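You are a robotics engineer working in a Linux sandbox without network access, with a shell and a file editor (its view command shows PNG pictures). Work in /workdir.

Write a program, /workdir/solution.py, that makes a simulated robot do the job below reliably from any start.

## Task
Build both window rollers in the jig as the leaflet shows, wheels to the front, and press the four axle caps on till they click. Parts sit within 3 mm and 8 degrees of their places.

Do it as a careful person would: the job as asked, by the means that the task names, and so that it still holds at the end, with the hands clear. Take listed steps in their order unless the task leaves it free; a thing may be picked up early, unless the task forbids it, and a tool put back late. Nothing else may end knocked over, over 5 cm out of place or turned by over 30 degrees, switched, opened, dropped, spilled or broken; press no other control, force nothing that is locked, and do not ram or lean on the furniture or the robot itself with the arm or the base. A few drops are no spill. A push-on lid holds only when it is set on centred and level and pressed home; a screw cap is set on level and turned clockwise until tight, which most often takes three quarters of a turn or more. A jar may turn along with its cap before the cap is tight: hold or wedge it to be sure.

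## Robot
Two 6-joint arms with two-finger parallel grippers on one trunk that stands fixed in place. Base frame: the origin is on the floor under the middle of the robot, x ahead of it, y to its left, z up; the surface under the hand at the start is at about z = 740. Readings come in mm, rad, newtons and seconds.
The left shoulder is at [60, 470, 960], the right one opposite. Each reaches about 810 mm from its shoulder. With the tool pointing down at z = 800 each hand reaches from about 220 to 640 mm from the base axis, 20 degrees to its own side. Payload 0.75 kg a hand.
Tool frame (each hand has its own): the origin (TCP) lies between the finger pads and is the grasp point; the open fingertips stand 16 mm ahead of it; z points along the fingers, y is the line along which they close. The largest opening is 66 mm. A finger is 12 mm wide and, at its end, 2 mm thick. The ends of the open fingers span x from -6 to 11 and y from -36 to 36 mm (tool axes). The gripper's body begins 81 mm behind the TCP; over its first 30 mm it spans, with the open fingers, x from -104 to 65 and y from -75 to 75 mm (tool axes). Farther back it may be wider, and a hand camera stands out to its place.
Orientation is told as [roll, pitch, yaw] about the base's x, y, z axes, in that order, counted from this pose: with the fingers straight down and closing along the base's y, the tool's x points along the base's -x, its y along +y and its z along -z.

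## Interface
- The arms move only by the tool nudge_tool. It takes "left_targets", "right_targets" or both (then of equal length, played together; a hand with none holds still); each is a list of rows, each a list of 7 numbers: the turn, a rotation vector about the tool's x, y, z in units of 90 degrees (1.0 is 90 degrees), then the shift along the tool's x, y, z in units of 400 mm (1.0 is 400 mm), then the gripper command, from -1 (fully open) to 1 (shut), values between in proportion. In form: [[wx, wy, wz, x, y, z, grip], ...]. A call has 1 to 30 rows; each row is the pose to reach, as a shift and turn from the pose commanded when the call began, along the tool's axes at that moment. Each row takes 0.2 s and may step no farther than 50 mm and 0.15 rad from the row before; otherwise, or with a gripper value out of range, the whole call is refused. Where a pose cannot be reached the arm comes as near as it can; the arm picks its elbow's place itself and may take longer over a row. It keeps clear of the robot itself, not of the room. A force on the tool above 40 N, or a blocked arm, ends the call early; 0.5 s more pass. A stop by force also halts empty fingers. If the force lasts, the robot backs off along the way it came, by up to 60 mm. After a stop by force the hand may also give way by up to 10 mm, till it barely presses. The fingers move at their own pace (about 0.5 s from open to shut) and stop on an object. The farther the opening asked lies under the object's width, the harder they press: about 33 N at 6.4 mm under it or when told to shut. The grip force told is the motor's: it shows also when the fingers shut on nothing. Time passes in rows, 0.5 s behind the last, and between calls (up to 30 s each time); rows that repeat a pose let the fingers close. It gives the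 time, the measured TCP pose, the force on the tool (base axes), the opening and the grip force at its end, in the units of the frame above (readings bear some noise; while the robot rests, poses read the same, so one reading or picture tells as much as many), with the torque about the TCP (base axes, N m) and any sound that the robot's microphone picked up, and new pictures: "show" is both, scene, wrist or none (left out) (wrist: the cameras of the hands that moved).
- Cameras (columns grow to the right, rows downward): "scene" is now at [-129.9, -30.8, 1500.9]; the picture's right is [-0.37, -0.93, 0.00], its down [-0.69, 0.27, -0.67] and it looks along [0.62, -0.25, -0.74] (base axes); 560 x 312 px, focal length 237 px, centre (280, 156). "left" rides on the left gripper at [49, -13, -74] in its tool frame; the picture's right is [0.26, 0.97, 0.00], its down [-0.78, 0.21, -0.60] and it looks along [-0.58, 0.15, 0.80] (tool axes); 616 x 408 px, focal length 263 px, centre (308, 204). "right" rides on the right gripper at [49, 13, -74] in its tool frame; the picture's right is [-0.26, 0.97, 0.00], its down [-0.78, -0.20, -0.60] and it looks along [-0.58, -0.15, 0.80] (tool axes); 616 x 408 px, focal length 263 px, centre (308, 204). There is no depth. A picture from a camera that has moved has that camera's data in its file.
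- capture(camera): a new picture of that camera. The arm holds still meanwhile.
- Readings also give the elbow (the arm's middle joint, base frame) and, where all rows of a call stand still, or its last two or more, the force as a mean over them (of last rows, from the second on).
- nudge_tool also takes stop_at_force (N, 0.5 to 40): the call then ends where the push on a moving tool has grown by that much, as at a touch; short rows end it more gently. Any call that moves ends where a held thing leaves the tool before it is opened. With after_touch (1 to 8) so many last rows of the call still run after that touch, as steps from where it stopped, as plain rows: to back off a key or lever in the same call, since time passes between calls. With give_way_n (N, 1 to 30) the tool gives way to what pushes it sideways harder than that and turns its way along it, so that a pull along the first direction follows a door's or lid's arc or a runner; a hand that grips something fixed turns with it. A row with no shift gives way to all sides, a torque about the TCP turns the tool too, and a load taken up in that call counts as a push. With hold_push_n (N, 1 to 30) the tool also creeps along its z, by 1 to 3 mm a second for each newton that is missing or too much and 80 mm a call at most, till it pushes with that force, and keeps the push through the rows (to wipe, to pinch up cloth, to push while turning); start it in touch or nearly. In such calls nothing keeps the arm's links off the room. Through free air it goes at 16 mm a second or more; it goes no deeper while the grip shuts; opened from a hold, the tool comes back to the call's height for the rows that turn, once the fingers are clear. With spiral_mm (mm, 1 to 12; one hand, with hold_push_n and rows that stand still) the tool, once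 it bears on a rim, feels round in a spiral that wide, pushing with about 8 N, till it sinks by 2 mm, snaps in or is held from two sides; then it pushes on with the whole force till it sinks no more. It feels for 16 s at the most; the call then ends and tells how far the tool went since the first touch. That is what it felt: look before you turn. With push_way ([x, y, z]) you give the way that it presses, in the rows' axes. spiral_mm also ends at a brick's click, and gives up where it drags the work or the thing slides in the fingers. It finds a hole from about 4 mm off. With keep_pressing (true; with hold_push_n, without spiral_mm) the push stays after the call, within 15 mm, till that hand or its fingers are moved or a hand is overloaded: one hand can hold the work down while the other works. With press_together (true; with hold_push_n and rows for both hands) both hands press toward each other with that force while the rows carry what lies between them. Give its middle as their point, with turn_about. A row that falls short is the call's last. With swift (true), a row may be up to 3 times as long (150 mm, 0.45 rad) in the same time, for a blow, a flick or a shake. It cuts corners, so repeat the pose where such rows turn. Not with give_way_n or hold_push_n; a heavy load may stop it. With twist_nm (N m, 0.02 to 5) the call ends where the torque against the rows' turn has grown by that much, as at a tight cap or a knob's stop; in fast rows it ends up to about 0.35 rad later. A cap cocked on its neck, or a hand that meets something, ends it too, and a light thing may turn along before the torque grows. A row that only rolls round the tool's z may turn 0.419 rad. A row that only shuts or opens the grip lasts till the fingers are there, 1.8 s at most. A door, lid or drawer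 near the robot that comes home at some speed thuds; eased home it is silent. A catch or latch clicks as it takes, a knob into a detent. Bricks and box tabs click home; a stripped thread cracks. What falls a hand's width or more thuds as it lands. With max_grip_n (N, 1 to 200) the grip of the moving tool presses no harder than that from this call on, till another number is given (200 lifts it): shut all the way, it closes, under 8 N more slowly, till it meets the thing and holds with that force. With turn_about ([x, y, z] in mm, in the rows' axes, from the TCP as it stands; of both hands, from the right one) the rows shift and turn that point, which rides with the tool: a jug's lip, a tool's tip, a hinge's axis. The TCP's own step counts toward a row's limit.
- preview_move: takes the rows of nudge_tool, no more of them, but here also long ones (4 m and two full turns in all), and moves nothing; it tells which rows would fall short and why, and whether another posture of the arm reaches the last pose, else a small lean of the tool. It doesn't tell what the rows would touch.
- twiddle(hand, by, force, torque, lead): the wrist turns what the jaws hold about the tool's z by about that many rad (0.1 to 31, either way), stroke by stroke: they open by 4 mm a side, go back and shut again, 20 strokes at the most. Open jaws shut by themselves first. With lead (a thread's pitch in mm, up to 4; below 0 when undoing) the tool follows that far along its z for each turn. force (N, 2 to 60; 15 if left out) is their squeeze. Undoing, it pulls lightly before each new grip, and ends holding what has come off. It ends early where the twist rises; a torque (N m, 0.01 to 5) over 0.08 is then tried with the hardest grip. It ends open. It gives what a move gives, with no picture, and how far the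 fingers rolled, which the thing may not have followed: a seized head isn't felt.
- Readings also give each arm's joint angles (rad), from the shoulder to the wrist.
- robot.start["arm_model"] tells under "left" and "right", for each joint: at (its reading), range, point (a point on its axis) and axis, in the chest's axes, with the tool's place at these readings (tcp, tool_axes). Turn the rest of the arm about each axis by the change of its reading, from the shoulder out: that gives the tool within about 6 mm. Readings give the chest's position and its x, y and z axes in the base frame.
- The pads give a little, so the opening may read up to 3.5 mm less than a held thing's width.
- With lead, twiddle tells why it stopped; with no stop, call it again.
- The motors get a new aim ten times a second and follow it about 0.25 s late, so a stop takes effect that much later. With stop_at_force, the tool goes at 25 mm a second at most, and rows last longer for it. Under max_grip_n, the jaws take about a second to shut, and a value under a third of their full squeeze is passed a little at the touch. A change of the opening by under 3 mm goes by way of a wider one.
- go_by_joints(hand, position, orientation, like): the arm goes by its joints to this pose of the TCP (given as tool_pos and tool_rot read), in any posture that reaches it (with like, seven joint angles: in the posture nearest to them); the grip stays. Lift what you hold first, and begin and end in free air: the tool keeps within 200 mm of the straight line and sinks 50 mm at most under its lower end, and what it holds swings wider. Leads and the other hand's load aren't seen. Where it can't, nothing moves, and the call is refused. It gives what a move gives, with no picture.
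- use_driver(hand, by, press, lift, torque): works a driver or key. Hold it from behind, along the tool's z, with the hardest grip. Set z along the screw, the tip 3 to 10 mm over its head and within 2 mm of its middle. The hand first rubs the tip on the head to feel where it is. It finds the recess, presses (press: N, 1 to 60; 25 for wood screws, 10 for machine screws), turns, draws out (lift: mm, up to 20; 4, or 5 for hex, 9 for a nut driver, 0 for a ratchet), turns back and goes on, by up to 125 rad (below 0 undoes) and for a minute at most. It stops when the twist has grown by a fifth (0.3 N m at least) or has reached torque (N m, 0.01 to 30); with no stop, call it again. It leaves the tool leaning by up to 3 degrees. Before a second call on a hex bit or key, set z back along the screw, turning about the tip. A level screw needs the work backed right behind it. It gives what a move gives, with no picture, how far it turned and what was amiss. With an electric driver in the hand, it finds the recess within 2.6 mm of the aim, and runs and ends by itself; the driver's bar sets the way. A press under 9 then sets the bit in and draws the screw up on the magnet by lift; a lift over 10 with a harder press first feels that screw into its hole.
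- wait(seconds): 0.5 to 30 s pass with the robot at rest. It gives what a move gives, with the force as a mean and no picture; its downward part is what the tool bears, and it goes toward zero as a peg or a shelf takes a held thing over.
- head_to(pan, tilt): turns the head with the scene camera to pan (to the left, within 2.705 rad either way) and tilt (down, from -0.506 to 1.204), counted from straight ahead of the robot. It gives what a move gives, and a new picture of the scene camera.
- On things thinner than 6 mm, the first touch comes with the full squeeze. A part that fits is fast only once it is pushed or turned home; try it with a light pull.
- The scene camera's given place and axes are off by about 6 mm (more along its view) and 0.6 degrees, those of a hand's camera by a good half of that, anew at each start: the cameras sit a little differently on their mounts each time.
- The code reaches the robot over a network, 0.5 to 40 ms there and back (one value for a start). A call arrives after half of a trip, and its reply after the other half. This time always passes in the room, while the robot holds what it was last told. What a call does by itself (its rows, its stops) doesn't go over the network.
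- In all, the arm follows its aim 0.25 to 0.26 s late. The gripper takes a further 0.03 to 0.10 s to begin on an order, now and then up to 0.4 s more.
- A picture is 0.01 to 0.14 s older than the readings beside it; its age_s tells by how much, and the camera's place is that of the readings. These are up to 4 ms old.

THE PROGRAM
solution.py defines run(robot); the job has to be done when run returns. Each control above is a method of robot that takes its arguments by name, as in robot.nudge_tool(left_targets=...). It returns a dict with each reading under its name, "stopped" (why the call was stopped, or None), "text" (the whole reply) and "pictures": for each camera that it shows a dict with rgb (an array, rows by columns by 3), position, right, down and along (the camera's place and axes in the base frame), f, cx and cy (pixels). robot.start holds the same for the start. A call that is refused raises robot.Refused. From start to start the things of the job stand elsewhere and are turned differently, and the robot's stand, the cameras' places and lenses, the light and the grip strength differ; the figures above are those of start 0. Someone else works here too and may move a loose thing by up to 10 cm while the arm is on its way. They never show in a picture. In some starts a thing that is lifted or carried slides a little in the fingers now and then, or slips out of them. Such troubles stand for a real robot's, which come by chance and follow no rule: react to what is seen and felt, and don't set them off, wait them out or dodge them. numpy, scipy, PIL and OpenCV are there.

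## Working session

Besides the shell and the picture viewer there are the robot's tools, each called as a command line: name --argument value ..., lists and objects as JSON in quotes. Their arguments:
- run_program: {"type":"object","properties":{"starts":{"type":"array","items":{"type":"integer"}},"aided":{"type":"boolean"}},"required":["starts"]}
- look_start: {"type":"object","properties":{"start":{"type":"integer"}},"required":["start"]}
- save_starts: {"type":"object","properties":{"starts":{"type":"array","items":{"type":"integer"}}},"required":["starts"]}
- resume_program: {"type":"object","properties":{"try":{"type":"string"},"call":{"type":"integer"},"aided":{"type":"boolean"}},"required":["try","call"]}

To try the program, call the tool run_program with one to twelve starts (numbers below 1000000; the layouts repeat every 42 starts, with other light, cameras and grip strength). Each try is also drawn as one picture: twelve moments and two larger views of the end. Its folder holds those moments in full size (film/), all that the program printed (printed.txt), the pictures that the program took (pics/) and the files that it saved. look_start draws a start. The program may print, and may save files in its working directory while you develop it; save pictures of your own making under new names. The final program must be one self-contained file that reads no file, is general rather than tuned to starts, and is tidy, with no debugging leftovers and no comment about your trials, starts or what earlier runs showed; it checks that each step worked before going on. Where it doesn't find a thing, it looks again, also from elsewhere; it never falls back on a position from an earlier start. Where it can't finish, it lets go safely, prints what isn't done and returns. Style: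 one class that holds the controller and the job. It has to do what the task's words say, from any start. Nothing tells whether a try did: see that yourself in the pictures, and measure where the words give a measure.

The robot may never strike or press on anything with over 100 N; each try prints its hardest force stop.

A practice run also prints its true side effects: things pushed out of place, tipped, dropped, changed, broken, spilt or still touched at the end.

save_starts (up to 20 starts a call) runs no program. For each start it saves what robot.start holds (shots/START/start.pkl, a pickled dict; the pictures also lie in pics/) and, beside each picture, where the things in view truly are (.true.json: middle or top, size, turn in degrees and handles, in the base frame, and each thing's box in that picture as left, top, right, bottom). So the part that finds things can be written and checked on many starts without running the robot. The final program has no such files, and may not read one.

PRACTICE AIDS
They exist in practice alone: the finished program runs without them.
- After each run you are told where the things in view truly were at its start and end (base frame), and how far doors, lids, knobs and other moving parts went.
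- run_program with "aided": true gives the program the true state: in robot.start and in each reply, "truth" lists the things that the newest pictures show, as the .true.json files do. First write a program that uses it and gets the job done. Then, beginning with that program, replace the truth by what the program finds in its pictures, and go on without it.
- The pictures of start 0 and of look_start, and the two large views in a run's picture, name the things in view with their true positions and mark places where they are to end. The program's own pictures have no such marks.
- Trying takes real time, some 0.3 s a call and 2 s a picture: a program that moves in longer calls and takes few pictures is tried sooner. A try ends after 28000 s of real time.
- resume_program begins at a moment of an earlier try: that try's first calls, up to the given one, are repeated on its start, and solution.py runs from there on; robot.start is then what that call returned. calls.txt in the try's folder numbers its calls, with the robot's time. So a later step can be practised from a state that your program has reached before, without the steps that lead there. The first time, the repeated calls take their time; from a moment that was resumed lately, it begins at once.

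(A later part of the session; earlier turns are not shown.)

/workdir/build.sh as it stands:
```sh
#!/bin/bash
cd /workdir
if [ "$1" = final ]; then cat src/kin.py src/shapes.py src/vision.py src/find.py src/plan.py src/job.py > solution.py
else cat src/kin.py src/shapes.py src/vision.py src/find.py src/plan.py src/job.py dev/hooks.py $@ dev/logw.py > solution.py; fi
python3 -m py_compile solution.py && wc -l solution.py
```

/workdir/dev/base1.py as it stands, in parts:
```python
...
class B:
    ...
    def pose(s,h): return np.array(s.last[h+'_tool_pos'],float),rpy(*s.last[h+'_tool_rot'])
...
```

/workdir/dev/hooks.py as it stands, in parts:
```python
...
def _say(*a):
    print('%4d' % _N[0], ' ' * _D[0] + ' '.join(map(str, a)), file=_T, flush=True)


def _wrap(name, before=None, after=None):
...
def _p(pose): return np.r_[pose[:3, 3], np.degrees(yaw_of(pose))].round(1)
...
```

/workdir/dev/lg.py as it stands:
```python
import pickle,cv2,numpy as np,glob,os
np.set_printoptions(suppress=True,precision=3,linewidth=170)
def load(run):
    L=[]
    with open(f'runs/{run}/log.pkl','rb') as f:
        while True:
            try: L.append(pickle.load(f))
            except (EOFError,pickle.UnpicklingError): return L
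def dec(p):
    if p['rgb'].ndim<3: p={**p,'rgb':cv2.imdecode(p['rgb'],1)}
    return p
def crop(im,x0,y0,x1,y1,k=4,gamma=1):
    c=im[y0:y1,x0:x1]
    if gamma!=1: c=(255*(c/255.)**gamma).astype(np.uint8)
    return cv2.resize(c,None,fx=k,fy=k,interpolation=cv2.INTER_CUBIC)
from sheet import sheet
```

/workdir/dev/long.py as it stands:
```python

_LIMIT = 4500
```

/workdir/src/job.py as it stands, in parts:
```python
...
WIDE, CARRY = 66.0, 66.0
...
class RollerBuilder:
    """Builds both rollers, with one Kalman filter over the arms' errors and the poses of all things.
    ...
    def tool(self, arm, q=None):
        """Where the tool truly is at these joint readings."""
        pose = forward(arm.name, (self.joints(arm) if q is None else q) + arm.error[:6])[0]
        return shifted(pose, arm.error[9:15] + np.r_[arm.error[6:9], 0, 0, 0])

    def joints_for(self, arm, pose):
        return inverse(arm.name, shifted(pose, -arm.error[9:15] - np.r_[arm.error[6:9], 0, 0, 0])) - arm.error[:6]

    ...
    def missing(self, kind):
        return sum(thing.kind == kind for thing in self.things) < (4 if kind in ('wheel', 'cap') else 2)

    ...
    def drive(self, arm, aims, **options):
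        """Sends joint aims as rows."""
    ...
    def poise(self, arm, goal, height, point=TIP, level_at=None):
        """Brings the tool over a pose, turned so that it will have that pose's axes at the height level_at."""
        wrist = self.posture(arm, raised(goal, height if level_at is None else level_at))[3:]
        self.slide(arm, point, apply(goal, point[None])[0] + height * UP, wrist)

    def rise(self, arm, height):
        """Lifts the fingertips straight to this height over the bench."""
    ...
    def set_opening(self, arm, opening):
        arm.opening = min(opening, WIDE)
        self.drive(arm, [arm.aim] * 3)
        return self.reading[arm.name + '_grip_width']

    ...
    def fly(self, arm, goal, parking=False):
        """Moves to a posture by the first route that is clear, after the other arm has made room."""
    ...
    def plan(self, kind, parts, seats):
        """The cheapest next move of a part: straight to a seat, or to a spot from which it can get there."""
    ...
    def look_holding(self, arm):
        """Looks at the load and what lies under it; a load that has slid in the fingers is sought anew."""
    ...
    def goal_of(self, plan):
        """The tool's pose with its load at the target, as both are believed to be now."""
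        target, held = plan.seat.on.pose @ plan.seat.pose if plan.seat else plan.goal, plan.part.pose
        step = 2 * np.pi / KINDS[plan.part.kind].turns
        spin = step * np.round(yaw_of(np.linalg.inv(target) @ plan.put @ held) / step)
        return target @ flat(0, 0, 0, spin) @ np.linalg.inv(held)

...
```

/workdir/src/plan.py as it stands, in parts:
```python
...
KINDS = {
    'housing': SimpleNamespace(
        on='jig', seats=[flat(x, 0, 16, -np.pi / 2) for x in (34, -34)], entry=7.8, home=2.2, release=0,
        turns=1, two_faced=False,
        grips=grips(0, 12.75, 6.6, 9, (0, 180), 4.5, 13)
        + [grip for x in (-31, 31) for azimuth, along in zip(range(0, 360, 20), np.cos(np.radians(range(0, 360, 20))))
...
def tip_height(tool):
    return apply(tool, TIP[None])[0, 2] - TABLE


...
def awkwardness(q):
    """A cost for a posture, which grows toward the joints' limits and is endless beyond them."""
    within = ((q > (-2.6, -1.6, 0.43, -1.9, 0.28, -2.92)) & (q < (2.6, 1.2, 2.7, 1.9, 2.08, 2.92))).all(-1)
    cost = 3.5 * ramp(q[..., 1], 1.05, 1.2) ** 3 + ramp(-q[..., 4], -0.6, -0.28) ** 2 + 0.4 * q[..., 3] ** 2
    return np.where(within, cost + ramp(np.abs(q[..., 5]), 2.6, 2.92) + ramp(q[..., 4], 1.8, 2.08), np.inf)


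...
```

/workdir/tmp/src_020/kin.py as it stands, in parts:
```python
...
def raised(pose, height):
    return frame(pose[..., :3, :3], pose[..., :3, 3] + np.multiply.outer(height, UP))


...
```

```bash
cd /workdir && ./build.sh dev/long.py && cat dev/flytest.py | head -60; cat dev/replay.py | head -60; cat dev/hunt.py; cat dev/tr.sh; cat dev/stat.py
```

```text
1674 solution.py
from ana import *
import sys,time
for f in ('plan','job'): exec(open(f'src/{f}.py').read())
A=pickle.load(open('dev/all.pkl','rb'))
class B(RollerBuilder):
    def joints(s,arm): return s.q[arm.name]
    def follow(s,arm,path,*a,**k):
        tools=s.tool(arm,path); own=finger_points(s.reading[arm.name+'_grip_width'])
        if arm.load: own=np.vstack([own, apply(arm.load.pose, arm.load.shape.points[::5])])
        pts=np.concatenate([apply(tools,own),body_points(arm.name,path,tools)],1); m=s.reliefs()
        n=(clearance(m[2],pts)<10).sum(); s.q[arm.name]=path[-1]
        tilt=np.degrees(np.arccos(np.clip((tools@arm.load.pose)[:,2,2],-1,1))).max() if arm.load else 0
        s.stat.append((bool(arm.load),tools[:,2,3].max()-740,tilt))
        if n: s.out.append('[%d %.0f]'%(n,clearance(m[1],pts).min()))
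for s in map(int,sys.argv[1:]):
    (jx,jy),T=A[s]; b=B(SimpleNamespace(start={'left_grip_width':66,'right_grip_width':66})); t0=time.time(); out=b.out=[]; b.stat=[]
    b.q={h:inverse(h, frame(DOWN, SHOULDER[h] + (270, 0, 70))) for h in HANDS}
    for a in b.arms: a.parked=True
    b.jig=b.new_thing('jig',SHAPES['jig'],flat(jx,jy,740.),np.ones(6)); b.things=[b.jig]
    for t in T:
        if t['name'] in KIND: k=KIND[t['name']]; b.things.append(b.new_thing(k,SHAPES[k],flat(*t['centre'][:2],740.,np.radians(t['yaw'])),np.ones(6)))
    for kind,F in KINDS.items():
        seats=[SimpleNamespace(on=t,pose=p) for t in b.things if t.kind==F.on for p in F.seats]
        for it in range(10):
            parts=[t for t in b.things if t.kind==kind and not t.seat]
            if not seats or not parts: break
            try: p=b.plan(kind,parts,seats)
            except RuntimeError as e: out.append('FAIL '+kind+str([(t.pose[:2,3]-(jx,jy)) for t in parts])); break
            if p.cost>2.5: out.append(f"{kind[:2]}{p.arm.name[0].upper()}{np.degrees(np.arctan2(p.grip.pose[1,2],p.grip.pose[0,2]))%360:.0f}/{np.degrees(np.arccos(-p.grip.pose[2,2])):.0f}{'' if p.seat else '~'}:{p.cost:.1f}")
            arm=p.arm; key=arm.name+'_grip_width'
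            try:
                b.fly(arm,b.joints_for(arm,raised(p.part.pose@p.take,CARRY)))
                g=p.part.pose@p.take; b.q[arm.name]=b.joints_for(arm,raised(g,CARRY-tip_height(g))); b.reading[key]=p.grip.width
                p.part.pose,p.part.holder,arm.load=np.linalg.inv(p.take),arm,p.part
                b.fly(arm,b.joints_for(arm, raised(p.put, min(CARRY, CARRY + 8 - tip_height(p.put)))))
            except RuntimeError as e: out.append('FLY %s %s'%(kind,e))
            b.q[arm.name]=b.joints_for(arm,raised(p.put,CARRY-tip_height(p.put))); b.reading[key]=66; p.part.holder=arm.load=None
            p.part.pose=p.seat.on.pose@p.seat.pose if p.seat else p.goal; p.part.seat=p.seat
            seats=[x for x in seats if x is not p.seat]
    st=np.array([x[1:] for x in b.stat if x[0]])
    print(s,f'{time.time()-t0:.0f}s','z',np.sort(st[:,0])[-3:].astype(int),'tilt',np.sort(st[:,1])[-3:].astype(int),*out,flush=True)
"""replay.py RUN...: the survey's estimation on logged pictures"""
import sys,os,time; sys.path.insert(0,'dev')
from lg import *
from types import SimpleNamespace
G={}; os.makedirs('tmp',exist_ok=True)
src=''.join(open(f'src/{f}.py').read() for f in('kin','shapes','vision','find','plan','job'))+open('dev/hooks.py').read().replace("'trace.txt'","'tmp/trace%d.txt'"%os.getpid())
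exec(compile(src,'sol','exec'),G); globals().update({k:v for k,v in G.items() if not k.startswith('__')})
KIND={'roller housing':'housing','gold cover plate':'plate','red spacer':'spacer','nylon wheel':'wheel','black axle cap':'cap'}
ALL=pickle.load(open('dev/all.pkl','rb'))
def report(s,things):
    things=sorted(things,key=lambda t:t[0]!='jig')
    jig=flat(*ALL[s%42][0],740.); fix=jig@np.linalg.inv(things[0][1]); out=[]
    truth=[(KIND[t['name']],flat(*t['centre'][:2],740.,np.radians(t['yaw']))) for t in ALL[s%42][1] if t['name'] in KIND]
    P=[];Q=[];bad=[]
    for k,p in things[1:]:
        p=fix@p; d=[np.linalg.norm(t[:2,3]-p[:2,3])+1e3*(k_!=k) for k_,t in truth]; j=int(np.argmin(d))
        dy=np.degrees(yaw_of(np.linalg.inv(truth[j][1])@p)); per=360/KINDS[k].turns; dy=(dy+per/2)%per-per/2
        if d[j]>15 or (KINDS[k].turns<3 and abs(dy)>6): bad.append('%s d%.0f y%.0f'%(k,d[j],dy))
        else: out.append(d[j]); bad+=['(%s %.0f)'%(k,d[j])]*int(d[j]>4)
    return 'n %d err mean %.1f max %.1f'%(len(things)-1,np.mean(out),np.max(out))+' jig '+str((things[0][1]-jig)[:2,3].round(1))+' %.1f '%np.degrees(yaw_of(things[0][1]))+' '.join(bad)
if __name__=='__main__':
  for run in [a for a in sys.argv[1:] if a[0]!='-']:
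    L=load(run); s=int(run.split('start')[1])
    if '-l' in sys.argv:
        o=[o for n,k,o in L if n=='survey'][0]; print(run,report(s,o['things'])); continue
    pics=[{**o,'pictures':{h:dec(p) for h,p in o['pictures'].items()}} for n,k,o in L[1:] if o.get('pictures')]
    f=open(f'tmp/log.pkl','wb'); os.makedirs('runs/rp_'+run,exist_ok=True); f=open(f'runs/rp_{run}/log.pkl','wb')
    rb=SimpleNamespace(start=L[0][2],_put=lambda n,k,o: pickle.dump((n,k,o),f)); b=RollerBuilder(rb); t0=time.process_time()
    b.sync=b.drive=lambda *a,**k:None
    def look_at(arm,point,d):
        if not pics or arm.name not in pics[0]['pictures']: return None
        b.reading=pics.pop(0); G['_N'][0]+=1; rb._put('pic',{},b.reading); v=b.picture(arm); arm.calibrated or b.calibrate(arm,v); return v
    b.look_at=look_at; G['_say'](run); G['_N'][0]=0
    b.arms[0].parked=True; pics+=[pics[6]]*run.startswith('015')
    try: b.survey(); print(run,report(s,[(t.kind,t.pose) for t in b.things]),'cpu %.0f'%(time.process_time()-t0))
    except RuntimeError as e: print(run,e)
    f.close()
  os.replace('tmp/trace%d.txt'%os.getpid(),'tmp/trace.txt')
import sys,time; sys.path.insert(0,'dev')
from lg import *
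exec(''.join(open(f'src/{n}.py').read() for n in ('kin','shapes','vision','find','plan','job')))
D=pickle.load(open('tmp/drops.pkl','rb'))
sel=[a for a in sys.argv[1:] if not a.startswith('-')]; ims=[]
for i,d in enumerate(D):
    if str(i) not in sel and d['kind'] not in sel: continue
    B=RollerBuilder(SimpleNamespace(start={})); arm=B.arms[0]; clues=[]; t0=time.process_time(); t=d['truth']
    look=d['views'][-1][1]
    B.things=[SimpleNamespace(kind=k,shape=SHAPES[k],pose=p,holder=None,seat=s) for k,h,p,s in look['things']]
    B.jig=[x for x in B.things if x.kind=='jig'][0]; off=np.r_[B.jig.pose[:2,3]-d['jig'],0]
    c=np.array(t['centre'])+off if t else np.zeros(3)
    B.things=[x for x in B.things if x.seat or x.kind!=d['kind'] or np.linalg.norm(x.pose[:2,3]-c[:2])>20]
    B.things=[x for x in B.things if x.kind!=d["kind"] or np.linalg.norm(x.pose[:2,3]-c[:2])>8]
    for pic,lk,_ in d['views']:
        v=prepare(dec(pic)); v.back=lk['back']; v.mask=finger_mask(v,lk['mount'],lk['width']); clues.append(B.clue(arm,v,d['kind']))
    sh=SHAPES[d['kind']]
    sc,fine,p=unearth(clues,sh,B.things,np.random.default_rng(1)); poses=[p]
    p=poses[0]; m=apply(p,np.array([[0,0,sh.height/2]]))[0]
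    ok=np.linalg.norm(m-c)<9 and min(abs(a-t.get("tilt",0)) for a in [np.degrees(np.arccos(p[2,2]))]+[np.degrees(np.arccos(-p[2,2]))]*(d["kind"] in ("wheel","spacer")))<16
    if ok: print(i,"ok %.2f %.2f"%(sc,fine),end="; ")
    else: print("\n",i,d['kind'],'sc %.2f fine %.2f'%(sc,fine),'tilt %.0f'%np.degrees(np.arccos(p[2,2])),'true',t and t.get('tilt',0),'err',(m-c).round(),'cpu %.0f'%(time.process_time()-t0))
    for v in clues[:2]:
        ctr=project(v,apply(v.back,m[None]))[0]; r=int(max(40,sh.radius*1.6))
        im=(255*(v.rgb/255.)**.7).astype(np.uint8); z=100/r
        M=np.array([[z,0,100-z*ctr[0]],[0,z,100-z*ctr[1]]]); im=cv2.warpAffine(im,M,(200,200),flags=cv2.INTER_CUBIC)
        e=visible_edges(v,sh,v.back@p,gap=2/z); u=(e.pixels*z+M[:,2]).round().astype(int); u=u[((u>=0)&(u<200)).all(1)]; im[u[:,1],u[:,0]]=(0,255,0)
        cv2.putText(im,str(i),(4,14),0,.5,(0,255,255)); ims.append(im)
while len(ims)%6: ims.append(0*ims[0])
cv2.imwrite('view/v%s.png'%sel[0][:1],np.vstack([np.hstack(ims[i:i+6]) for i in range(0,len(ims),6)])[...,::-1])
if '-t' in sys.argv:
    rows=[]
    for v in clues[:2]:
        im=(255*(v.rgb/255.)**.7).astype(np.uint8); e=visible_edges(v,sh,v.back@p,gap=1); u=e.pixels.round().astype(int); im[u[:,1],u[:,0]]=(0,255,0)
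        g=np.stack([v.tint*255,np.abs(v.novel[2])*255,np.sqrt(v.odds/v.odds.max())*255],-1).clip(0,255).astype(np.uint8)
        rows.append(np.hstack([im,g]))
    cv2.imwrite('view/v.png',np.vstack(rows)[...,::-1])
#!/bin/bash
awk -v a=$2 -v b=$3 '$1>=a && $1<=b' /workdir/runs/$1/trace.txt | grep -v "${4:-glide}" | grep -v 'confirm$' | uniq | cut -c1-${5:-170}
import sys,glob,re,collections
S=collections.defaultdict(list); H=collections.Counter()
for pre in sys.argv[1:]:
  for f in sorted(glob.glob(f'runs/{pre}_*/trace.txt')):
    cur=None
    for l in open(f):
        w=l.split()
        if len(w)<2: continue
        if w[1]=='PLAN':
            cur=None
            if 'HOP' in w: H[w[2],w[5]]+=1
            else: cur=dict(n=0,res='ok',at=f[5:8]+f[14:-10].rjust(4,'_')+':'+w[0]); S[w[2],w[5]].append(cur)
        elif cur and w[1]=='insert': cur['n']+=1
        elif cur and w[1]=='MISHAP': cur['res']=' '.join(w[-3:]) if 'stopped' not in l else 'stop'
for k,v in sorted(S.items()):
    t=[c for c in v if c['n']]
    print(k,'hops',H[k],'placed',len(t),'tries',dict(sorted(collections.Counter(c['n'] for c in t).items())),' '.join('%s(%d%s)'%(c['at'],c['n'],'' if c['res']=='ok' else ' '+c['res']) for c in t if c['n']>1 or c['res']!='ok'))
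```

```bash
cd /workdir && (timeout 500 python3 dev/flytest.py 0 1 2 4 5 9 2>&1 | tail -8) & cd /workdir && (timeout 500 python3 dev/flytest.py 12 13 14 15 33 2>&1 | tail -8; timeout 200 python3 dev/replay.py 020_start300 020_start304 2>&1 | tail); wait
```

```text
12 13s z [ 88  97 153] tilt [12 24 60] hoL40/36:2.9 spR0/5~:4.7 spL45/39:3.1 plR0/15~:5.0
13 9s z [103 113 116] tilt [14 18 36] hoL240/15~:6.0 hoR100/15:2.7
14 4s z [88 88 88] tilt [ 0  0 16] hoR180/36:2.9
15 9s z [ 88  89 155] tilt [ 0 17 64] hoL80/36:2.5 plR0/5~:2.7
33 8s z [ 89 106 116] tilt [ 0 28 35] spL135/39:2.7 plR270/25~:3.4
0 10s z [ 88 106 112] tilt [ 0  0 24] hoL120/15~:5.0 whL0/25~:2.8 spL90/25~:3.9 plR180/15~:3.3
1 11s z [ 88 105 155] tilt [ 0  0 23] spL55/25:4.6 [2 41] [2 37]
2 13s z [ 87  88 108] tilt [ 0  0 42] hoL80/27:3.0 hoL100/27~:5.8 hoR120/36:3.0 spL90/15~:7.5 spR140/43:5.9 plR180/15~:6.8 plR111/46:5.2
4 5s z [ 89 116 165] tilt [ 0  0 29] hoL260/27~:5.1 [2 49]
5 10s z [108 112 115] tilt [14 28 59] hoL0/15~:3.6 spR125/33:3.8 plR78/25~:4.1
9 10s z [ 89 104 154] tilt [21 24 38] hoL0/15~:4.3
020_start300 n 14 err mean 1.8 max 7.8 jig [ 6.1 -1.7] -0.2 (cap 8) cpu 37
020_start304 n 14 err mean 1.8 max 8.4 jig [0.5 1.9] -0.1 (cap 8) cpu 27
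```

```bash
cd /workdir && cat > dev/drop2.py <<'EOF'

import os as _os
_rng = np.random.default_rng(_os.getpid())
_place = RollerBuilder.place
_ODDS = globals().get('_ODDS', {'housing': 0.45, 'wheel': 0.12, 'spacer': 0.4, 'plate': 0.6, 'cap': 0.12})


def _drop_place(self, plan):
    arm, part = plan.arm, plan.part
    done = self.__dict__.setdefault('dropped', [])
    if not plan.seat or part.kind in done or _rng.random() > _ODDS[part.kind]:
        return _place(self, plan)
    done.append(part.kind)
    self.rise(arm, CARRY)
    high = raised(plan.put, min(CARRY, CARRY + 8 - tip_height(plan.put)))
    mode = _rng.integers(3)
    if mode == 0: high[:2, 3] += _rng.normal(0, 25, 2); high[2, 3] += 5
    q = self.joints_for(arm, high)
    self.fly(arm, q if np.isfinite(awkwardness(q)) else self.joints_for(arm, raised(plan.put, 50)))
    if mode == 2:
        self.look_holding(arm)
        self.poise(arm, self.goal_of(plan), KINDS[part.kind].entry + 11, part.pose[:3, 3])
    at = self.tool(arm) @ part.pose
    arm.opening = plan.grip.width + 12
    self.drive(arm, [arm.aim] * 8)
    _say('DROP', part.kind, mode, _p(at), 'seat', _p(plan.goal))
    if mode == 2: self.rise(arm, CARRY)
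    self.set_opening(arm, 0)
    raise RuntimeError('the %s slipped out (test)' % part.kind)


RollerBuilder.place = _drop_place
EOF
python3 - <<'EOF'
import re
s=open('/workdir/dev/hooks.py').read()
if 'HUNT' not in s:
    s+='''_wrap('hunt', lambda s, kind, spot: s.missing(kind) and _say('HUNT', kind, spot, 'cpu %.0f' % _time.process_time()), None)
_unearth = unearth
def unearth(clues, shape, things, chance):
    p = _unearth(clues, shape, things, chance)
    _say('UNEARTH', p is not None and (_p(p), 'tilt %.0f' % np.degrees(np.arccos(p[2, 2]))))
    return p
_wrap('add', None, lambda s, r, arm, view, kind, fit: r and s.jig and s.jig in s.things and _say('ADD', kind, _p(r.pose), '%.2f' % r.score))
'''
    s=s.replace("s.jig in s.things","any(t is s.jig for t in s.things)")
    open('/workdir/dev/hooks.py','w').write(s)
EOF
./build.sh dev/long.py dev/drop2.py
```

```text
1713 solution.py
```

run_program --starts '[312,313,314,315,316,317]'

```text
start 312: the program ran to its end; ended at 441 s after 226 calls; force stops 0; side effects: wr wheel2 is still touched; picture: runs/021_start312/film.png
truly, at the start (base frame, mm): roller housing middle [366.0, -13.0, 753.0], turned -107.0 degrees; red spacer middle [605.0, 191.0, 745.0], turned 58.0 degrees; gold cover plate middle [572.0, -227.0, 749.0], turned -97.0 degrees; nylon wheel middle [476.0, 214.0, 745.0], turned 100.0 degrees; nylon wheel middle [433.0, 89.0, 745.0], turned 59.0 degrees; roller housing middle [534.0, 117.0, 753.0], turned -119.0 degrees; red spacer middle [397.0, -118.0, 745.0], turned 38.0 degrees; gold cover plate middle [479.0, -265.0, 749.0], turned -88.0 degrees; nylon wheel middle [416.0, 254.0, 745.0], turned -19.0 degrees; nylon wheel middle [338.0, 109.0, 745.0],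 turned 95.0 degrees; black axle cap middle [428.0, -203.0, 746.0], turned -116.0 degrees; black axle cap middle [436.0, -241.0, 746.0], turned 129.0 degrees; black axle cap middle [355.0, -105.0, 746.0], turned 175.0 degrees; black axle cap middle [330.0, -277.0, 746.0], turned 110.0 degrees; clear filter housing middle [490.0, 304.0, 802.0], turned 90.0 degrees; swan neck spout middle [350.0, 377.0, 810.0], turned -90.0 degrees
truly, at the end (base frame, mm): roller housing middle [501.0, -55.0, 769.0], turned -90.0 degrees; gold cover plate middle [572.0, -227.0, 749.0], turned -97.0 degrees; nylon wheel middle [476.0, 214.0, 745.0], turned 100.0 degrees; nylon wheel middle [494.0, -86.0, 765.0], turned 39.0 degrees; roller housing middle [569.0, -54.0, 769.0], turned -90.0 degrees; red spacer middle [397.0, -118.0, 745.0], turned 38.0 degrees; gold cover plate middle [479.0, -265.0, 749.0], turned -88.0 degrees; nylon wheel middle [78.0, -143.0, 61.0], turned -25.0 degrees; nylon wheel middle [562.0, -86.0, 765.0], turned 79.0 degrees; black axle cap middle [428.0, -203.0, 746.0], turned -116.0 degrees; black axle cap middle [436.0, -241.0, 746.0], turned 129.0 degrees; swan neck spout middle [350.0, 377.0, 810.0], turned -90.0 degrees; clear filter housing middle [438.0, 389.0, 802.0], turned 90.0 degrees; grey inlet elbow middle [363.0, 517.0, 755.0], turned -75.0 degrees; red flow knob middle [436.0, 499.0, 750.0], turned -90.0 degrees; clear filter housing middle [490.0, 304.0, 802.0], turned 90.0 degrees
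That did not work: the housing slipped out (test)
That did not work: the wheel slipped out (test)
That did not work: no way to take a wheel
That did not work: no way to take a wheel
That did not work: no way to take a wheel
That did not work: no way to take a wheel
That did not work: no way to take a wheel
That did not work: no way to take a wheel
That did not work: no way to take a wheel
That did not work: no way to take a wheel
That did not work: no way to take a wheel
Not done: 2 of the wheels, and all that comes after them in the leaflet

start 313: the program ran to its end; ended at 1100 s after 573 calls; force stops 0; side effects: none; picture: runs/021_start313/film.png
truly, at the start (base frame, mm): roller housing middle [523.0, 212.0, 753.0], turned 85.0 degrees; red spacer middle [356.0, -68.0, 745.0], turned 44.0 degrees; gold cover plate middle [484.0, -234.0, 749.0], turned -34.0 degrees; nylon wheel middle [384.0, 250.0, 745.0], turned 93.0 degrees; nylon wheel middle [373.0, 44.0, 745.0], turned -150.0 degrees; roller housing middle [457.0, 233.0, 753.0], turned 95.0 degrees; red spacer middle [283.0, -108.0, 745.0], turned 7.0 degrees; gold cover plate middle [489.0, -155.0, 749.0], turned 176.0 degrees; nylon wheel middle [359.0, 188.0, 745.0], turned 81.0 degrees; nylon wheel middle [343.0, 103.0, 745.0], turned 65.0 degrees; black axle cap middle [270.0, -58.0, 746.0], turned 75.0 degrees; black axle cap middle [391.0, -162.0, 746.0], turned 126.0 degrees; black axle cap middle [379.0, -216.0, 746.0], turned 87.0 degrees; black axle cap middle [286.0, -219.0, 746.0], turned 104.0 degrees; clear filter housing middle [440.0, 355.0, 802.0], turned 90.0 degrees; clear filter housing middle [388.0, 440.0, 802.0], turned 90.0 degrees
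truly, at the end (base frame, mm): roller housing middle [519.0, -4.0, 769.0], turned -90.0 degrees; red spacer middle [515.0, -3.0, 765.0], turned 90.0 degrees; gold cover plate middle [451.0, -4.0, 780.0], turned -90.0 degrees; nylon wheel middle [444.0, -36.0, 765.0], turned -134.0 degrees; nylon wheel middle [512.0, -35.0, 765.0], turned -165.0 degrees; roller housing middle [451.0, -5.0, 769.0], turned -90.0 degrees; gold cover plate middle [518.0, -3.0, 780.0], turned -90.0 degrees; nylon wheel middle [512.0, 27.0, 765.0], turned -143.0 degrees; nylon wheel middle [443.0, 26.0, 765.0], turned 49.0 degrees; clear filter housing middle [388.0, 440.0, 802.0], turned 90.0 degrees; swan neck spout middle [300.0, 427.0, 810.0], turned -90.0 degrees; clear filter housing middle [440.0, 355.0, 802.0], turned 90.0 degrees; grey inlet elbow middle [313.0, 567.0, 755.0], turned -75.0 degrees; clear filter housing middle [515.0, 423.0, 802.0], turned 90.0 degrees; red flow knob middle [386.0, 550.0, 750.0], turned -90.0 degrees; water filter base middle [495.0, 610.0, 767.0], turned -90.0 degrees
That did not work: the housing slipped out (test)
That did not work: the wheel slipped out (test)
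That did not work: the plate slipped out (test)
That did not work: the cap slipped out (test)
Both rollers are built.

start 314: the program ran to its end; ended at 1498 s after 779 calls; force stops 0; side effects: none; picture: runs/021_start314/film.png
truly, at the start (base frame, mm): roller housing middle [615.0, 260.0, 753.0], turned 92.0 degrees; red spacer middle [363.0, -98.0, 745.0], turned 172.0 degrees; gold cover plate middle [583.0, -210.0, 749.0], turned 96.0 degrees; nylon wheel middle [518.0, 113.0, 745.0], turned 89.0 degrees; nylon wheel middle [413.0, 51.0, 745.0], turned 120.0 degrees; roller housing middle [518.0, 197.0, 753.0], turned 129.0 degrees; red spacer middle [400.0, -263.0, 745.0], turned 101.0 degrees; gold cover plate middle [514.0, -188.0, 749.0], turned -80.0 degrees; nylon wheel middle [365.0, 219.0, 745.0], turned 74.0 degrees; nylon wheel middle [399.0, 157.0, 745.0], turned 69.0 degrees; black axle cap middle [421.0, -23.0, 746.0], turned -104.0 degrees; black axle cap middle [409.0, -108.0, 746.0], turned 91.0 degrees; black axle cap middle [457.0, -198.0, 746.0], turned -117.0 degrees; black axle cap middle [449.0, -157.0, 746.0], turned 124.0 degrees; clear filter housing middle [490.0, 354.0, 802.0], turned 90.0 degrees
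truly, at the end (base frame, mm): roller housing middle [569.0, -5.0, 769.0], turned -90.0 degrees; red spacer middle [566.0, -5.0, 765.0], turned -91.0 degrees; gold cover plate middle [569.0, -6.0, 780.0], turned -91.0 degrees; nylon wheel middle [561.0, 26.0, 765.0], turned 131.0 degrees; nylon wheel middle [493.0, -36.0, 765.0], turned 104.0 degrees; roller housing middle [501.0, -5.0, 769.0], turned -90.0 degrees; red spacer middle [497.0, -5.0, 765.0], turned 90.0 degrees; gold cover plate middle [501.0, -5.0, 780.0], turned -91.0 degrees; nylon wheel middle [561.0, -36.0, 765.0], turned 122.0 degrees; nylon wheel middle [493.0, 26.0, 765.0], turned -157.0 degrees; black axle cap middle [562.0, -36.0, 780.0], turned 31.0 degrees; black axle cap middle [494.0, 26.0, 780.0], turned -119.0 degrees; swan neck spout middle [350.0, 427.0, 810.0], turned -90.0 degrees; clear filter housing middle [438.0, 439.0, 802.0], turned 90.0 degrees; grey inlet elbow middle [363.0, 567.0, 755.0], turned -75.0 degrees; clear filter housing middle [490.0, 354.0, 802.0], turned 90.0 degrees
That did not work: the housing slipped out (test)
That did not work: the housing does not sit right
That did not work: the wheel slipped out (test)
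That did not work: the spacer is not in the fingers
That did not work: a spacer is not where it was seen
That did not work: the plate slipped out (test)
That did not work: the plate does not go in
That did not work: the cap slipped out (test)
Not done: 1 of the caps did not click

start 315: the program ran to its end; ended at 915 s after 446 calls; force stops 0; side effects: none; picture: runs/021_start315/film.png
truly, at the start (base frame, mm): roller housing middle [499.0, 214.0, 753.0], turned -97.0 degrees; red spacer middle [423.0, -35.0, 745.0], turned 48.0 degrees; gold cover plate middle [588.0, -197.0, 749.0], turned -85.0 degrees; nylon wheel middle [426.0, 258.0, 745.0], turned 95.0 degrees; nylon wheel middle [400.0, 101.0, 745.0], turned -144.0 degrees; roller housing middle [374.0, -93.0, 753.0], turned -173.0 degrees; red spacer middle [338.0, 87.0, 745.0], turned -31.0 degrees; gold cover plate middle [493.0, -173.0, 749.0], turned -59.0 degrees; nylon wheel middle [425.0, 198.0, 745.0], turned 124.0 degrees; nylon wheel middle [354.0, 196.0, 745.0], turned 68.0 degrees; black axle cap middle [322.0, -46.0, 746.0], turned -71.0 degrees; black axle cap middle [412.0, -178.0, 746.0], turned 55.0 degrees; black axle cap middle [377.0, -157.0, 746.0], turned 35.0 degrees; black axle cap middle [374.0, -274.0, 746.0], turned 94.0 degrees; clear filter housing middle [490.0, 354.0, 802.0], turned 90.0 degrees; swan neck spout middle [350.0, 427.0, 810.0], turned -90.0 degrees
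truly, at the end (base frame, mm): roller housing middle [569.0, -4.0, 769.0], turned -90.0 degrees; red spacer middle [567.0, -5.0, 765.0], turned 90.0 degrees; gold cover plate middle [588.0, -197.0, 749.0], turned -85.0 degrees; nylon wheel middle [494.0, -36.0, 765.0], turned -74.0 degrees; nylon wheel middle [563.0, -36.0, 765.0], turned -157.0 degrees; roller housing middle [501.0, -5.0, 769.0], turned -90.0 degrees; red spacer middle [498.0, -5.0, 765.0], turned 90.0 degrees; gold cover plate middle [533.0, -3.0, 771.0], turned -90.0 degrees; nylon wheel middle [562.0, 27.0, 765.0], turned -59.0 degrees; nylon wheel middle [494.0, 27.0, 765.0], turned -143.0 degrees; black axle cap middle [322.0, -46.0, 746.0], turned -71.0 degrees; black axle cap middle [412.0, -178.0, 746.0], turned 55.0 degrees; black axle cap middle [377.0, -157.0, 746.0], turned 35.0 degrees; black axle cap middle [374.0, -274.0, 746.0], turned 94.0 degrees; swan neck spout middle [350.0, 427.0, 810.0], turned -90.0 degrees; clear filter housing middle [438.0, 439.0, 802.0], turned 90.0 degrees
truly, parts that move: light switch rocker turns from -7 (shut) to 7 (open) degrees: 7 at the start, 7 to 7 on the way, 7 at the end
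That did not work: the housing slipped out (test)
That did not work: the wheel slipped out (test)
That did not work: the spacer slipped out (test)
That did not work: the fingers did not get down to the spacer
That did not work: the plate slipped out (test)
That did not work: the fingers did not get down to the plate
That did not work: no way to take a plate
That did not work: no way to take a plate
That did not work: no way to take a plate
That did not work: no way to take a plate
That did not work: no way to take a plate
That did not work: no way to take a plate
That did not work: no way to take a plate
That did not work: no way to take a plate
Not done: 2 of the plates, and all that comes after them in the leaflet

start 316: the program ran to its end; ended at 1140 s after 589 calls; force stops 0; side effects: none; picture: runs/021_start316/film.png
truly, at the start (base frame, mm): roller housing middle [533.0, 142.0, 753.0], turned -100.0 degrees; red spacer middle [374.0, 52.0, 745.0], turned 91.0 degrees; gold cover plate middle [515.0, -210.0, 749.0], turned -94.0 degrees; nylon wheel middle [389.0, 111.0, 745.0], turned 109.0 degrees; nylon wheel middle [319.0, 79.0, 745.0], turned 116.0 degrees; roller housing middle [476.0, 251.0, 753.0], turned 8.0 degrees; red spacer middle [322.0, -83.0, 745.0], turned -6.0 degrees; gold cover plate middle [455.0, -185.0, 749.0], turned -99.0 degrees; nylon wheel middle [358.0, 214.0, 745.0], turned 78.0 degrees; nylon wheel middle [286.0, 161.0, 745.0], turned 75.0 degrees; black axle cap middle [378.0, -78.0, 746.0], turned 55.0 degrees; black axle cap middle [374.0, -170.0, 746.0], turned 164.0 degrees; black axle cap middle [359.0, -243.0, 746.0], turned -76.0 degrees; black axle cap middle [308.0, -197.0, 746.0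], turned 118.0 degrees; clear filter housing middle [440.0, 354.0, 802.0], turned 90.0 degrees; clear filter housing middle [388.0, 439.0, 802.0], turned 90.0 degrees
truly, at the end (base frame, mm): roller housing middle [519.0, -5.0, 769.0], turned -90.0 degrees; red spacer middle [447.0, -5.0, 765.0], turned 90.0 degrees; gold cover plate middle [518.0, -5.0, 780.0], turned -90.0 degrees; nylon wheel middle [444.0, 27.0, 765.0], turned -89.0 degrees; roller housing middle [451.0, -4.0, 769.0], turned -90.0 degrees; gold cover plate middle [450.0, -5.0, 780.0], turned -90.0 degrees; nylon wheel middle [511.0, 26.0, 765.0], turned -132.0 degrees; nylon wheel middle [444.0, -35.0, 765.0], turned -139.0 degrees; black axle cap middle [444.0, -35.0, 780.0], turned 179.0 degrees; black axle cap middle [359.0, -243.0, 746.0], turned -76.0 degrees; clear filter housing middle [388.0, 439.0, 802.0], turned 90.0 degrees; swan neck spout middle [300.0, 427.0, 810.0], turned -90.0 degrees; clear filter housing middle [440.0, 354.0, 802.0], turned 90.0 degrees; grey inlet elbow middle [313.0, 567.0, 755.0], turned -75.0 degrees; clear filter housing middle [515.0, 422.0, 802.0], turned 90.0 degrees; red flow knob middle [386.0, 549.0, 750.0], turned -90.0 degrees
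That did not work: the wheel slipped out (test)
That did not work: the spacer slipped out (test)
That did not work: the fingers did not get down to the spacer
That did not work: the plate slipped out (test)
That did not work: the cap slipped out (test)
That did not work: no way to take a cap
That did not work: no way to take a cap
That did not work: no way to take a cap
That did not work: no way to take a cap
That did not work: no way to take a cap
That did not work: no way to take a cap
That did not work: no way to take a cap
That did not work: no way to take a cap
That did not work: no way to take a cap
Not done: 2 of the caps, and all that comes after them in the leaflet

start 317: the program ran to its end; ended at 938 s after 492 calls; force stops 0; side effects: none; picture: runs/021_start317/film.png
truly, at the start (base frame, mm): roller housing middle [473.0, 252.0, 753.0], turned -89.0 degrees; red spacer middle [274.0, -152.0, 745.0], turned 145.0 degrees; gold cover plate middle [464.0, -148.0, 749.0], turned -93.0 degrees; nylon wheel middle [331.0, 150.0, 745.0], turned 22.0 degrees; nylon wheel middle [383.0, 208.0, 745.0], turned 112.0 degrees; roller housing middle [366.0, 50.0, 753.0], turned -93.0 degrees; red spacer middle [281.0, 68.0, 745.0], turned 13.0 degrees; gold cover plate middle [268.0, -52.0, 749.0], turned 95.0 degrees; nylon wheel middle [376.0, 339.0, 745.0], turned 128.0 degrees; nylon wheel middle [358.0, 263.0, 745.0], turned 94.0 degrees; black axle cap middle [400.0, -103.0, 746.0], turned 129.0 degrees; black axle cap middle [382.0, -66.0, 746.0], turned 177.0 degrees; black axle cap middle [323.0, -124.0, 746.0], turned 66.0 degrees; black axle cap middle [275.0, -200.0, 746.0], turned 110.0 degrees; clear filter housing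 middle [440.0, 404.0, 802.0], turned 90.0 degrees; clear filter housing middle [388.0, 489.0, 802.0], turned 90.0 degrees
truly, at the end (base frame, mm): gold cover plate middle [451.0, 45.0, 780.0], turned -90.0 degrees; nylon wheel middle [445.0, 14.0, 765.0], turned 153.0 degrees; nylon wheel middle [444.0, 76.0, 765.0], turned -115.0 degrees; roller housing middle [451.0, 45.0, 769.0], turned -90.0 degrees; gold cover plate middle [518.0, 46.0, 780.0], turned -90.0 degrees; nylon wheel middle [512.0, 15.0, 765.0], turned 98.0 degrees; nylon wheel middle [512.0, 76.0, 765.0], turned -132.0 degrees; black axle cap middle [512.0, 14.0, 780.0], turned 144.0 degrees; black axle cap middle [512.0, 77.0, 782.0], turned -169.0 degrees; black axle cap middle [444.0, 76.0, 780.0], turned 17.0 degrees; clear filter housing middle [388.0, 489.0, 802.0], turned 90.0 degrees; swan neck spout middle [300.0, 477.0, 810.0], turned -90.0 degrees; clear filter housing middle [440.0, 404.0, 802.0], turned 90.0 degrees; clear filter housing middle [515.0, 472.0, 802.0], turned 90.0 degrees; grey inlet elbow middle [313.0, 617.0, 755.0], turned -75.0 degrees; red flow knob middle [386.0, 599.0, 750.0], turned -90.0 degrees
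truly, parts that move: light switch rocker turns from -7 (shut) to 7 (open) degrees: 7 at the start, 7 to 7 on the way, 7 at the end
That did not work: the housing slipped out (test)
That did not work: a wheel is not where it was seen
That did not work: the plate slipped out (test)
That did not work: the cap slipped out (test)
Both rollers are built.
```

```bash
cd /workdir; for s in 312 313 314 315 316 317; do echo "== $s"; grep -E "DROP|MISHAP|CRASH|HUNT|UNEARTH|ADD|heard|tamp|UNSEATED" runs/021_start$s/trace.txt | uniq -f1 | cut -c1-150 | awk '{$1=$1};1' | head -48; done
```

```text
== 312
40 DROP housing 1 [514.7 -59. 803.6 -90.1] seat [514.5 -58.8 756. -90.2]
46 HUNT housing [513.84 -59.82 755. ] cpu 23
52 UNEARTH (array([514.4, -59. , 757.1, -90.8]), 'tilt 2')
184 TEXT heard: thud
184 DROP wheel 1 [ 504.5 -27.2 811.1 -135.7] seat [506.2 -27.2 774.6 -90.5]
190 HUNT wheel [504.87 -28.73 755. ] cpu 61
196 UNEARTH (array([520.9, -38. , 765.2, 70.6]), 'tilt 74')
196 MISHAP plan no way to take a wheel
== 313
96 DROP housing 2 [519.8 -3.4 772.5 -89.7] seat [520.9 -6.1 756. -90. ]
103 HUNT housing [520.74 -4.99 755. ] cpu 32
109 UNEARTH (array([515.5, -2.8, 762.8, -93.6]), 'tilt 7')
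233 DROP wheel 0 [510.9 48.7 814.5 135. ] seat [514.5 25.3 773.6 -90.1]
238 HUNT wheel [511.4 48.65 755. ] cpu 69
244 UNEARTH (array([511. , 48.7, 771.6, 102.4]), 'tilt 2')
373 DROP plate 2 [521.8 -5.3 795.7 -90.4] seat [521.2 -5.8 770.7 -90.1]
379 HUNT plate [521.88 -5.96 755. ] cpu 100
385 UNEARTH (array([521.8, -6.2, 777.5, -91. ]), 'tilt 25')
441 TEXT heard: snap
497 DROP cap 0 [ 455.2 28.2 814.9 -120. ] seat [446. 25. 773.2 -90.2]
502 HUNT cap [455.07 28.34 755. ] cpu 129
508 UNEARTH (array([ 456.4, 27.5, 771.3, -131.3]), 'tilt 2')
539 TEXT heard: snap
== 314
68 DROP housing 2 [504. -16. 771.8 -91.2] seat [504.6 -13.7 756. -90.9]
75 HUNT housing [504.07 -15.94 755. ] cpu 32
81 UNEARTH (array([505. , -18.3, 760.7, -90.4]), 'tilt 4')
107 UNSEATED
111 MISHAP place the housing does not sit right
230 DROP wheel 0 [576.6 25.5 815. 150.7] seat [565.7 16.5 773.5 -90.9]
235 HUNT wheel [578.23 24.72 755. ] cpu 71
237 ADD wheel [584.5 98. 740. -0. ] 0.83
356 MISHAP pick the spacer is not in the fingers
362 ADD spacer [359.3 -93.3 740. 31.7] 0.92
362 MISHAP confirm a spacer is not where it was seen
408 DROP plate 2 [504.3 -15.6 790.7 -90.6] seat [505. -14. 771.9 -90.7]
415 HUNT plate [505.25 -14.4 755. ] cpu 106
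421 UNEARTH (array([503.9, -13.5, 772.1, -90.9]), 'tilt 1')
496 MISHAP place the plate does not go in
506 HUNT plate [ 372.45 -203.35 755. ] cpu 132
508 ADD plate [ 366.8 -209.4 740. 119.8] 0.77
563 TEXT heard: snap
644 DROP cap 2 [567.6 18.1 795.3 44.3] seat [566.2 17.2 773. -90.8]
651 HUNT cap [569.92 17.04 755. ] cpu 161
657 UNEARTH (array([566.3, 17.2, 775.9, 21.1]), 'tilt 1')
657 tamp
== 315
92 DROP housing 2 [576.7 -10.2 774.6 -89.9] seat [575.7 -8.7 755.9 -89.9]
99 HUNT housing [579.48 -12.63 755. ] cpu 38
105 UNEARTH (array([576.6, -11.4, 761.7, -88.6]), 'tilt 5')
228 DROP wheel 1 [567.5 23.7 810.1 105.1] seat [568.3 22. 773.5 -90. ]
234 HUNT wheel [567.67 23.44 755. ] cpu 74
240 UNEARTH (array([ 539. , 34. , 759.4, -171.9]), 'tilt 9')
285 DROP spacer 2 [504.3 -7.5 777.8 -89.8] seat [504.5 -8.7 767.5 -90. ]
292 HUNT spacer [504.55 -11.12 755. ] cpu 92
298 UNEARTH (array([503.1, -9.6, 765.3, 90.1]), 'tilt 6')
323 MISHAP pick the fingers did not get down to the spacer
374 DROP plate 2 [510.4 -7.4 794.3 -90.1] seat [507.7 -8.6 770.8 -89.9]
381 HUNT plate [515.06 -4.57 755. ] cpu 115
387 UNEARTH (array([535.6, -6.1, 762.6, -89.9]), 'tilt 31')
408 MISHAP pick the fingers did not get down to the plate
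412 MISHAP plan no way to take a plate
== 316
139 DROP wheel 0 [438.1 2.9 815.1 150.4] seat [448.5 27. 773.6 -90.1]
144 HUNT wheel [438.72 2.56 755. ] cpu 42
146 ADD wheel [380.5 1.5 740. -0. ] 0.91
270 DROP spacer 0 [515.6 6.3 810.8 89.8] seat [519.8 -4.2 767.4 -90.1]
275 HUNT spacer [515.92 7.72 755. ] cpu 64
281 UNEARTH (array([489.7, -9.3, 772.7, 178.5]), 'tilt 94')
304 MISHAP pick the fingers did not get down to the spacer
349 DROP plate 0 [453.4 -9.3 808.6 -90.3] seat [455.4 -4. 770.6 -90.2]
354 HUNT plate [453.02 -9.12 755. ] cpu 86
360 UNEARTH (array([471.7, -8.4, 770.2, -90.5]), 'tilt 45')
447 TEXT heard: snap
468 DROP cap 1 [ 449.3 -36.5 808.3 -135.6] seat [447.9 -34.9 773. -90.2]
474 HUNT cap [449.94 -35.7 755. ] cpu 117
480 UNEARTH (array([383.7, -64.8, 741.8, -3.2]), 'tilt 13')
504 TEXT heard: snap
530 HUNT cap [488.6 -3.74 754.95] cpu 145
536 UNEARTH False
536 HUNT cap [408.77 -3.79 739.95] cpu 155
542 UNEARTH False
542 HUNT cap [428.77 56.21 739.95] cpu 166
548 UNEARTH False
548 HUNT cap [328.77 -43.79 739.95] cpu 176
554 UNEARTH False
554 HUNT cap [328.77 56.21 739.95] cpu 186
560 UNEARTH (array([407.2, 404.9, 747.5, -83.9]), 'tilt 40')
560 MISHAP plan no way to take a cap
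== 317
44 DROP housing 2 [456.2 39.6 774.4 -90.7] seat [455.7 40.6 756. -90.5]
51 HUNT housing [455.17 40.19 755. ] cpu 22
57 UNEARTH (array([459.2, 41.3, 758.3, -90. ]), 'tilt 8')
195 ADD wheel [390.5 398.2 740. 0. ] 0.84
195 MISHAP confirm a wheel is not where it was seen
287 DROP plate 0 [402.3 41.9 809.6 -90.4] seat [455.1 42.4 770.7 -90.3]
292 HUNT plate [400.56 41.91 755. ] cpu 77
294 ADD plate [401.9 39.8 740. -93.6] 0.71
375 DROP cap 2 [515.2 73.8 793.1 14.7] seat [515.8 73.5 773.5 -90.3]
382 HUNT cap [515.05 73.69 755. ] cpu 94
388 UNEARTH (array([515.1, 73.4, 776.4, 74.4]), 'tilt 1')
409 TEXT heard: snap
474 tamp
480 TEXT heard: snap
```

```bash
cd /workdir && grep -n "heard" runs/021_start317/trace.txt; dev/tr.sh 021_start317 470 492 xxx 190
```

```text
640: 409     TEXT heard: snap
687: 438     TEXT heard: snap
736: 469     TEXT heard: snap
752: 480    TEXT heard: snap
 470    glide [443.68   1.45 792.81] [-0.4, -0.1, 4.5] [ 4  4 -1 -4  0  3]
 470   pressed True
 470  release
 471   open 18.9 18.9
 472   slide err [ 0.14 -1.64 -1.5 ] z 66.0 dq [ -2 -44  -5 -33  51  38] da [  5 -80 -21 -36  48  39] lag [-3 40 15  0 -1 -4]
 473   open 66.0 66.1
 474   look r ji=0.73/0.4/2 n 15
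 474  SEAT cap [-0.42  0.15  0.77  0.98  0.72  0.  ] 0.80
 474 tamp
 475  fly right [0.79 1.1  0.67 0.43 0.81 2.42] err [ 1 -1  6 -4  2  2]
 476  look r ji=0.78/0.6/3 n 15
 477  open 0 0.0
 478  slide err [1.35 1.46 1.75] z 58.0 dq [  0  40 -28   6 -14 -13] da [  0  54 -53   0   0   0] lag [ 2  3 25  1 -4 -8]
 479  slide err [-1.22 -1.13 -2.41] z 52.0 dq [ 0  9 10  2 -1  7] da [ 0 10 29  0  0  0] lag [ 2  2  6  2 -4 -1]
 480    TEXT heard: snap
 480  slide err [1.46 0.74 2.87] z 47.0 dq [  0  16 -31  -5   7   2] da [  0  13 -35   0   0   0] lag [ 2  5 10 -3  3  1]
 480  press
 481   glide [514.01  64.72 802.56] [3.5, 5.2, 7.9] [ 3 -3 -3 15 -4 -5]
 482   glide [513.84  64.71 802.47] [5.7, 6.9, 11.5] [  7 -17   2  17 -22  -3]
 483   glide [513.42  64.4  802.49] [2.8, 4.3, 14.8] [ 10 -24  -9  21 -22  -3]
 484   glide [512.76  63.44 802.46] [-0.7, 1.1, 17.5] [ 12 -33 -18  24 -19  -3]
 485   glide [512.46  63.11 802.48] [1.2, 3.9, 20.1] [ 15 -40 -30  26 -20   4]
 486   glide [512.2   63.05 802.27] [12.1, 17.2, 26.3] [ 19 -61 -14  39 -50  -2]
 487   glide [513.24  63.21 802.46] [-1.2, -1.6, 13.8] [  6 -12 -15   6   3  -4]
 487  pressed False
 488  slide err [1.62 1.33 4.87] z 76.0 dq [  0 -38 -18 -16  41  29] da [  8 -92 -49 -13  50  27] lag [-2 42 17  3 -5 -2]
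 489  open 66.0 65.5
 490 fly left [ 0.   -0.29  1.97  0.    1.45  2.  ] err [ 1 -2 -2 -1 -1 -2]
 492 fly right [ 0.   -0.29  1.97  0.    1.45  2.  ] err [-2 -3 -9  0  3 -2]
```

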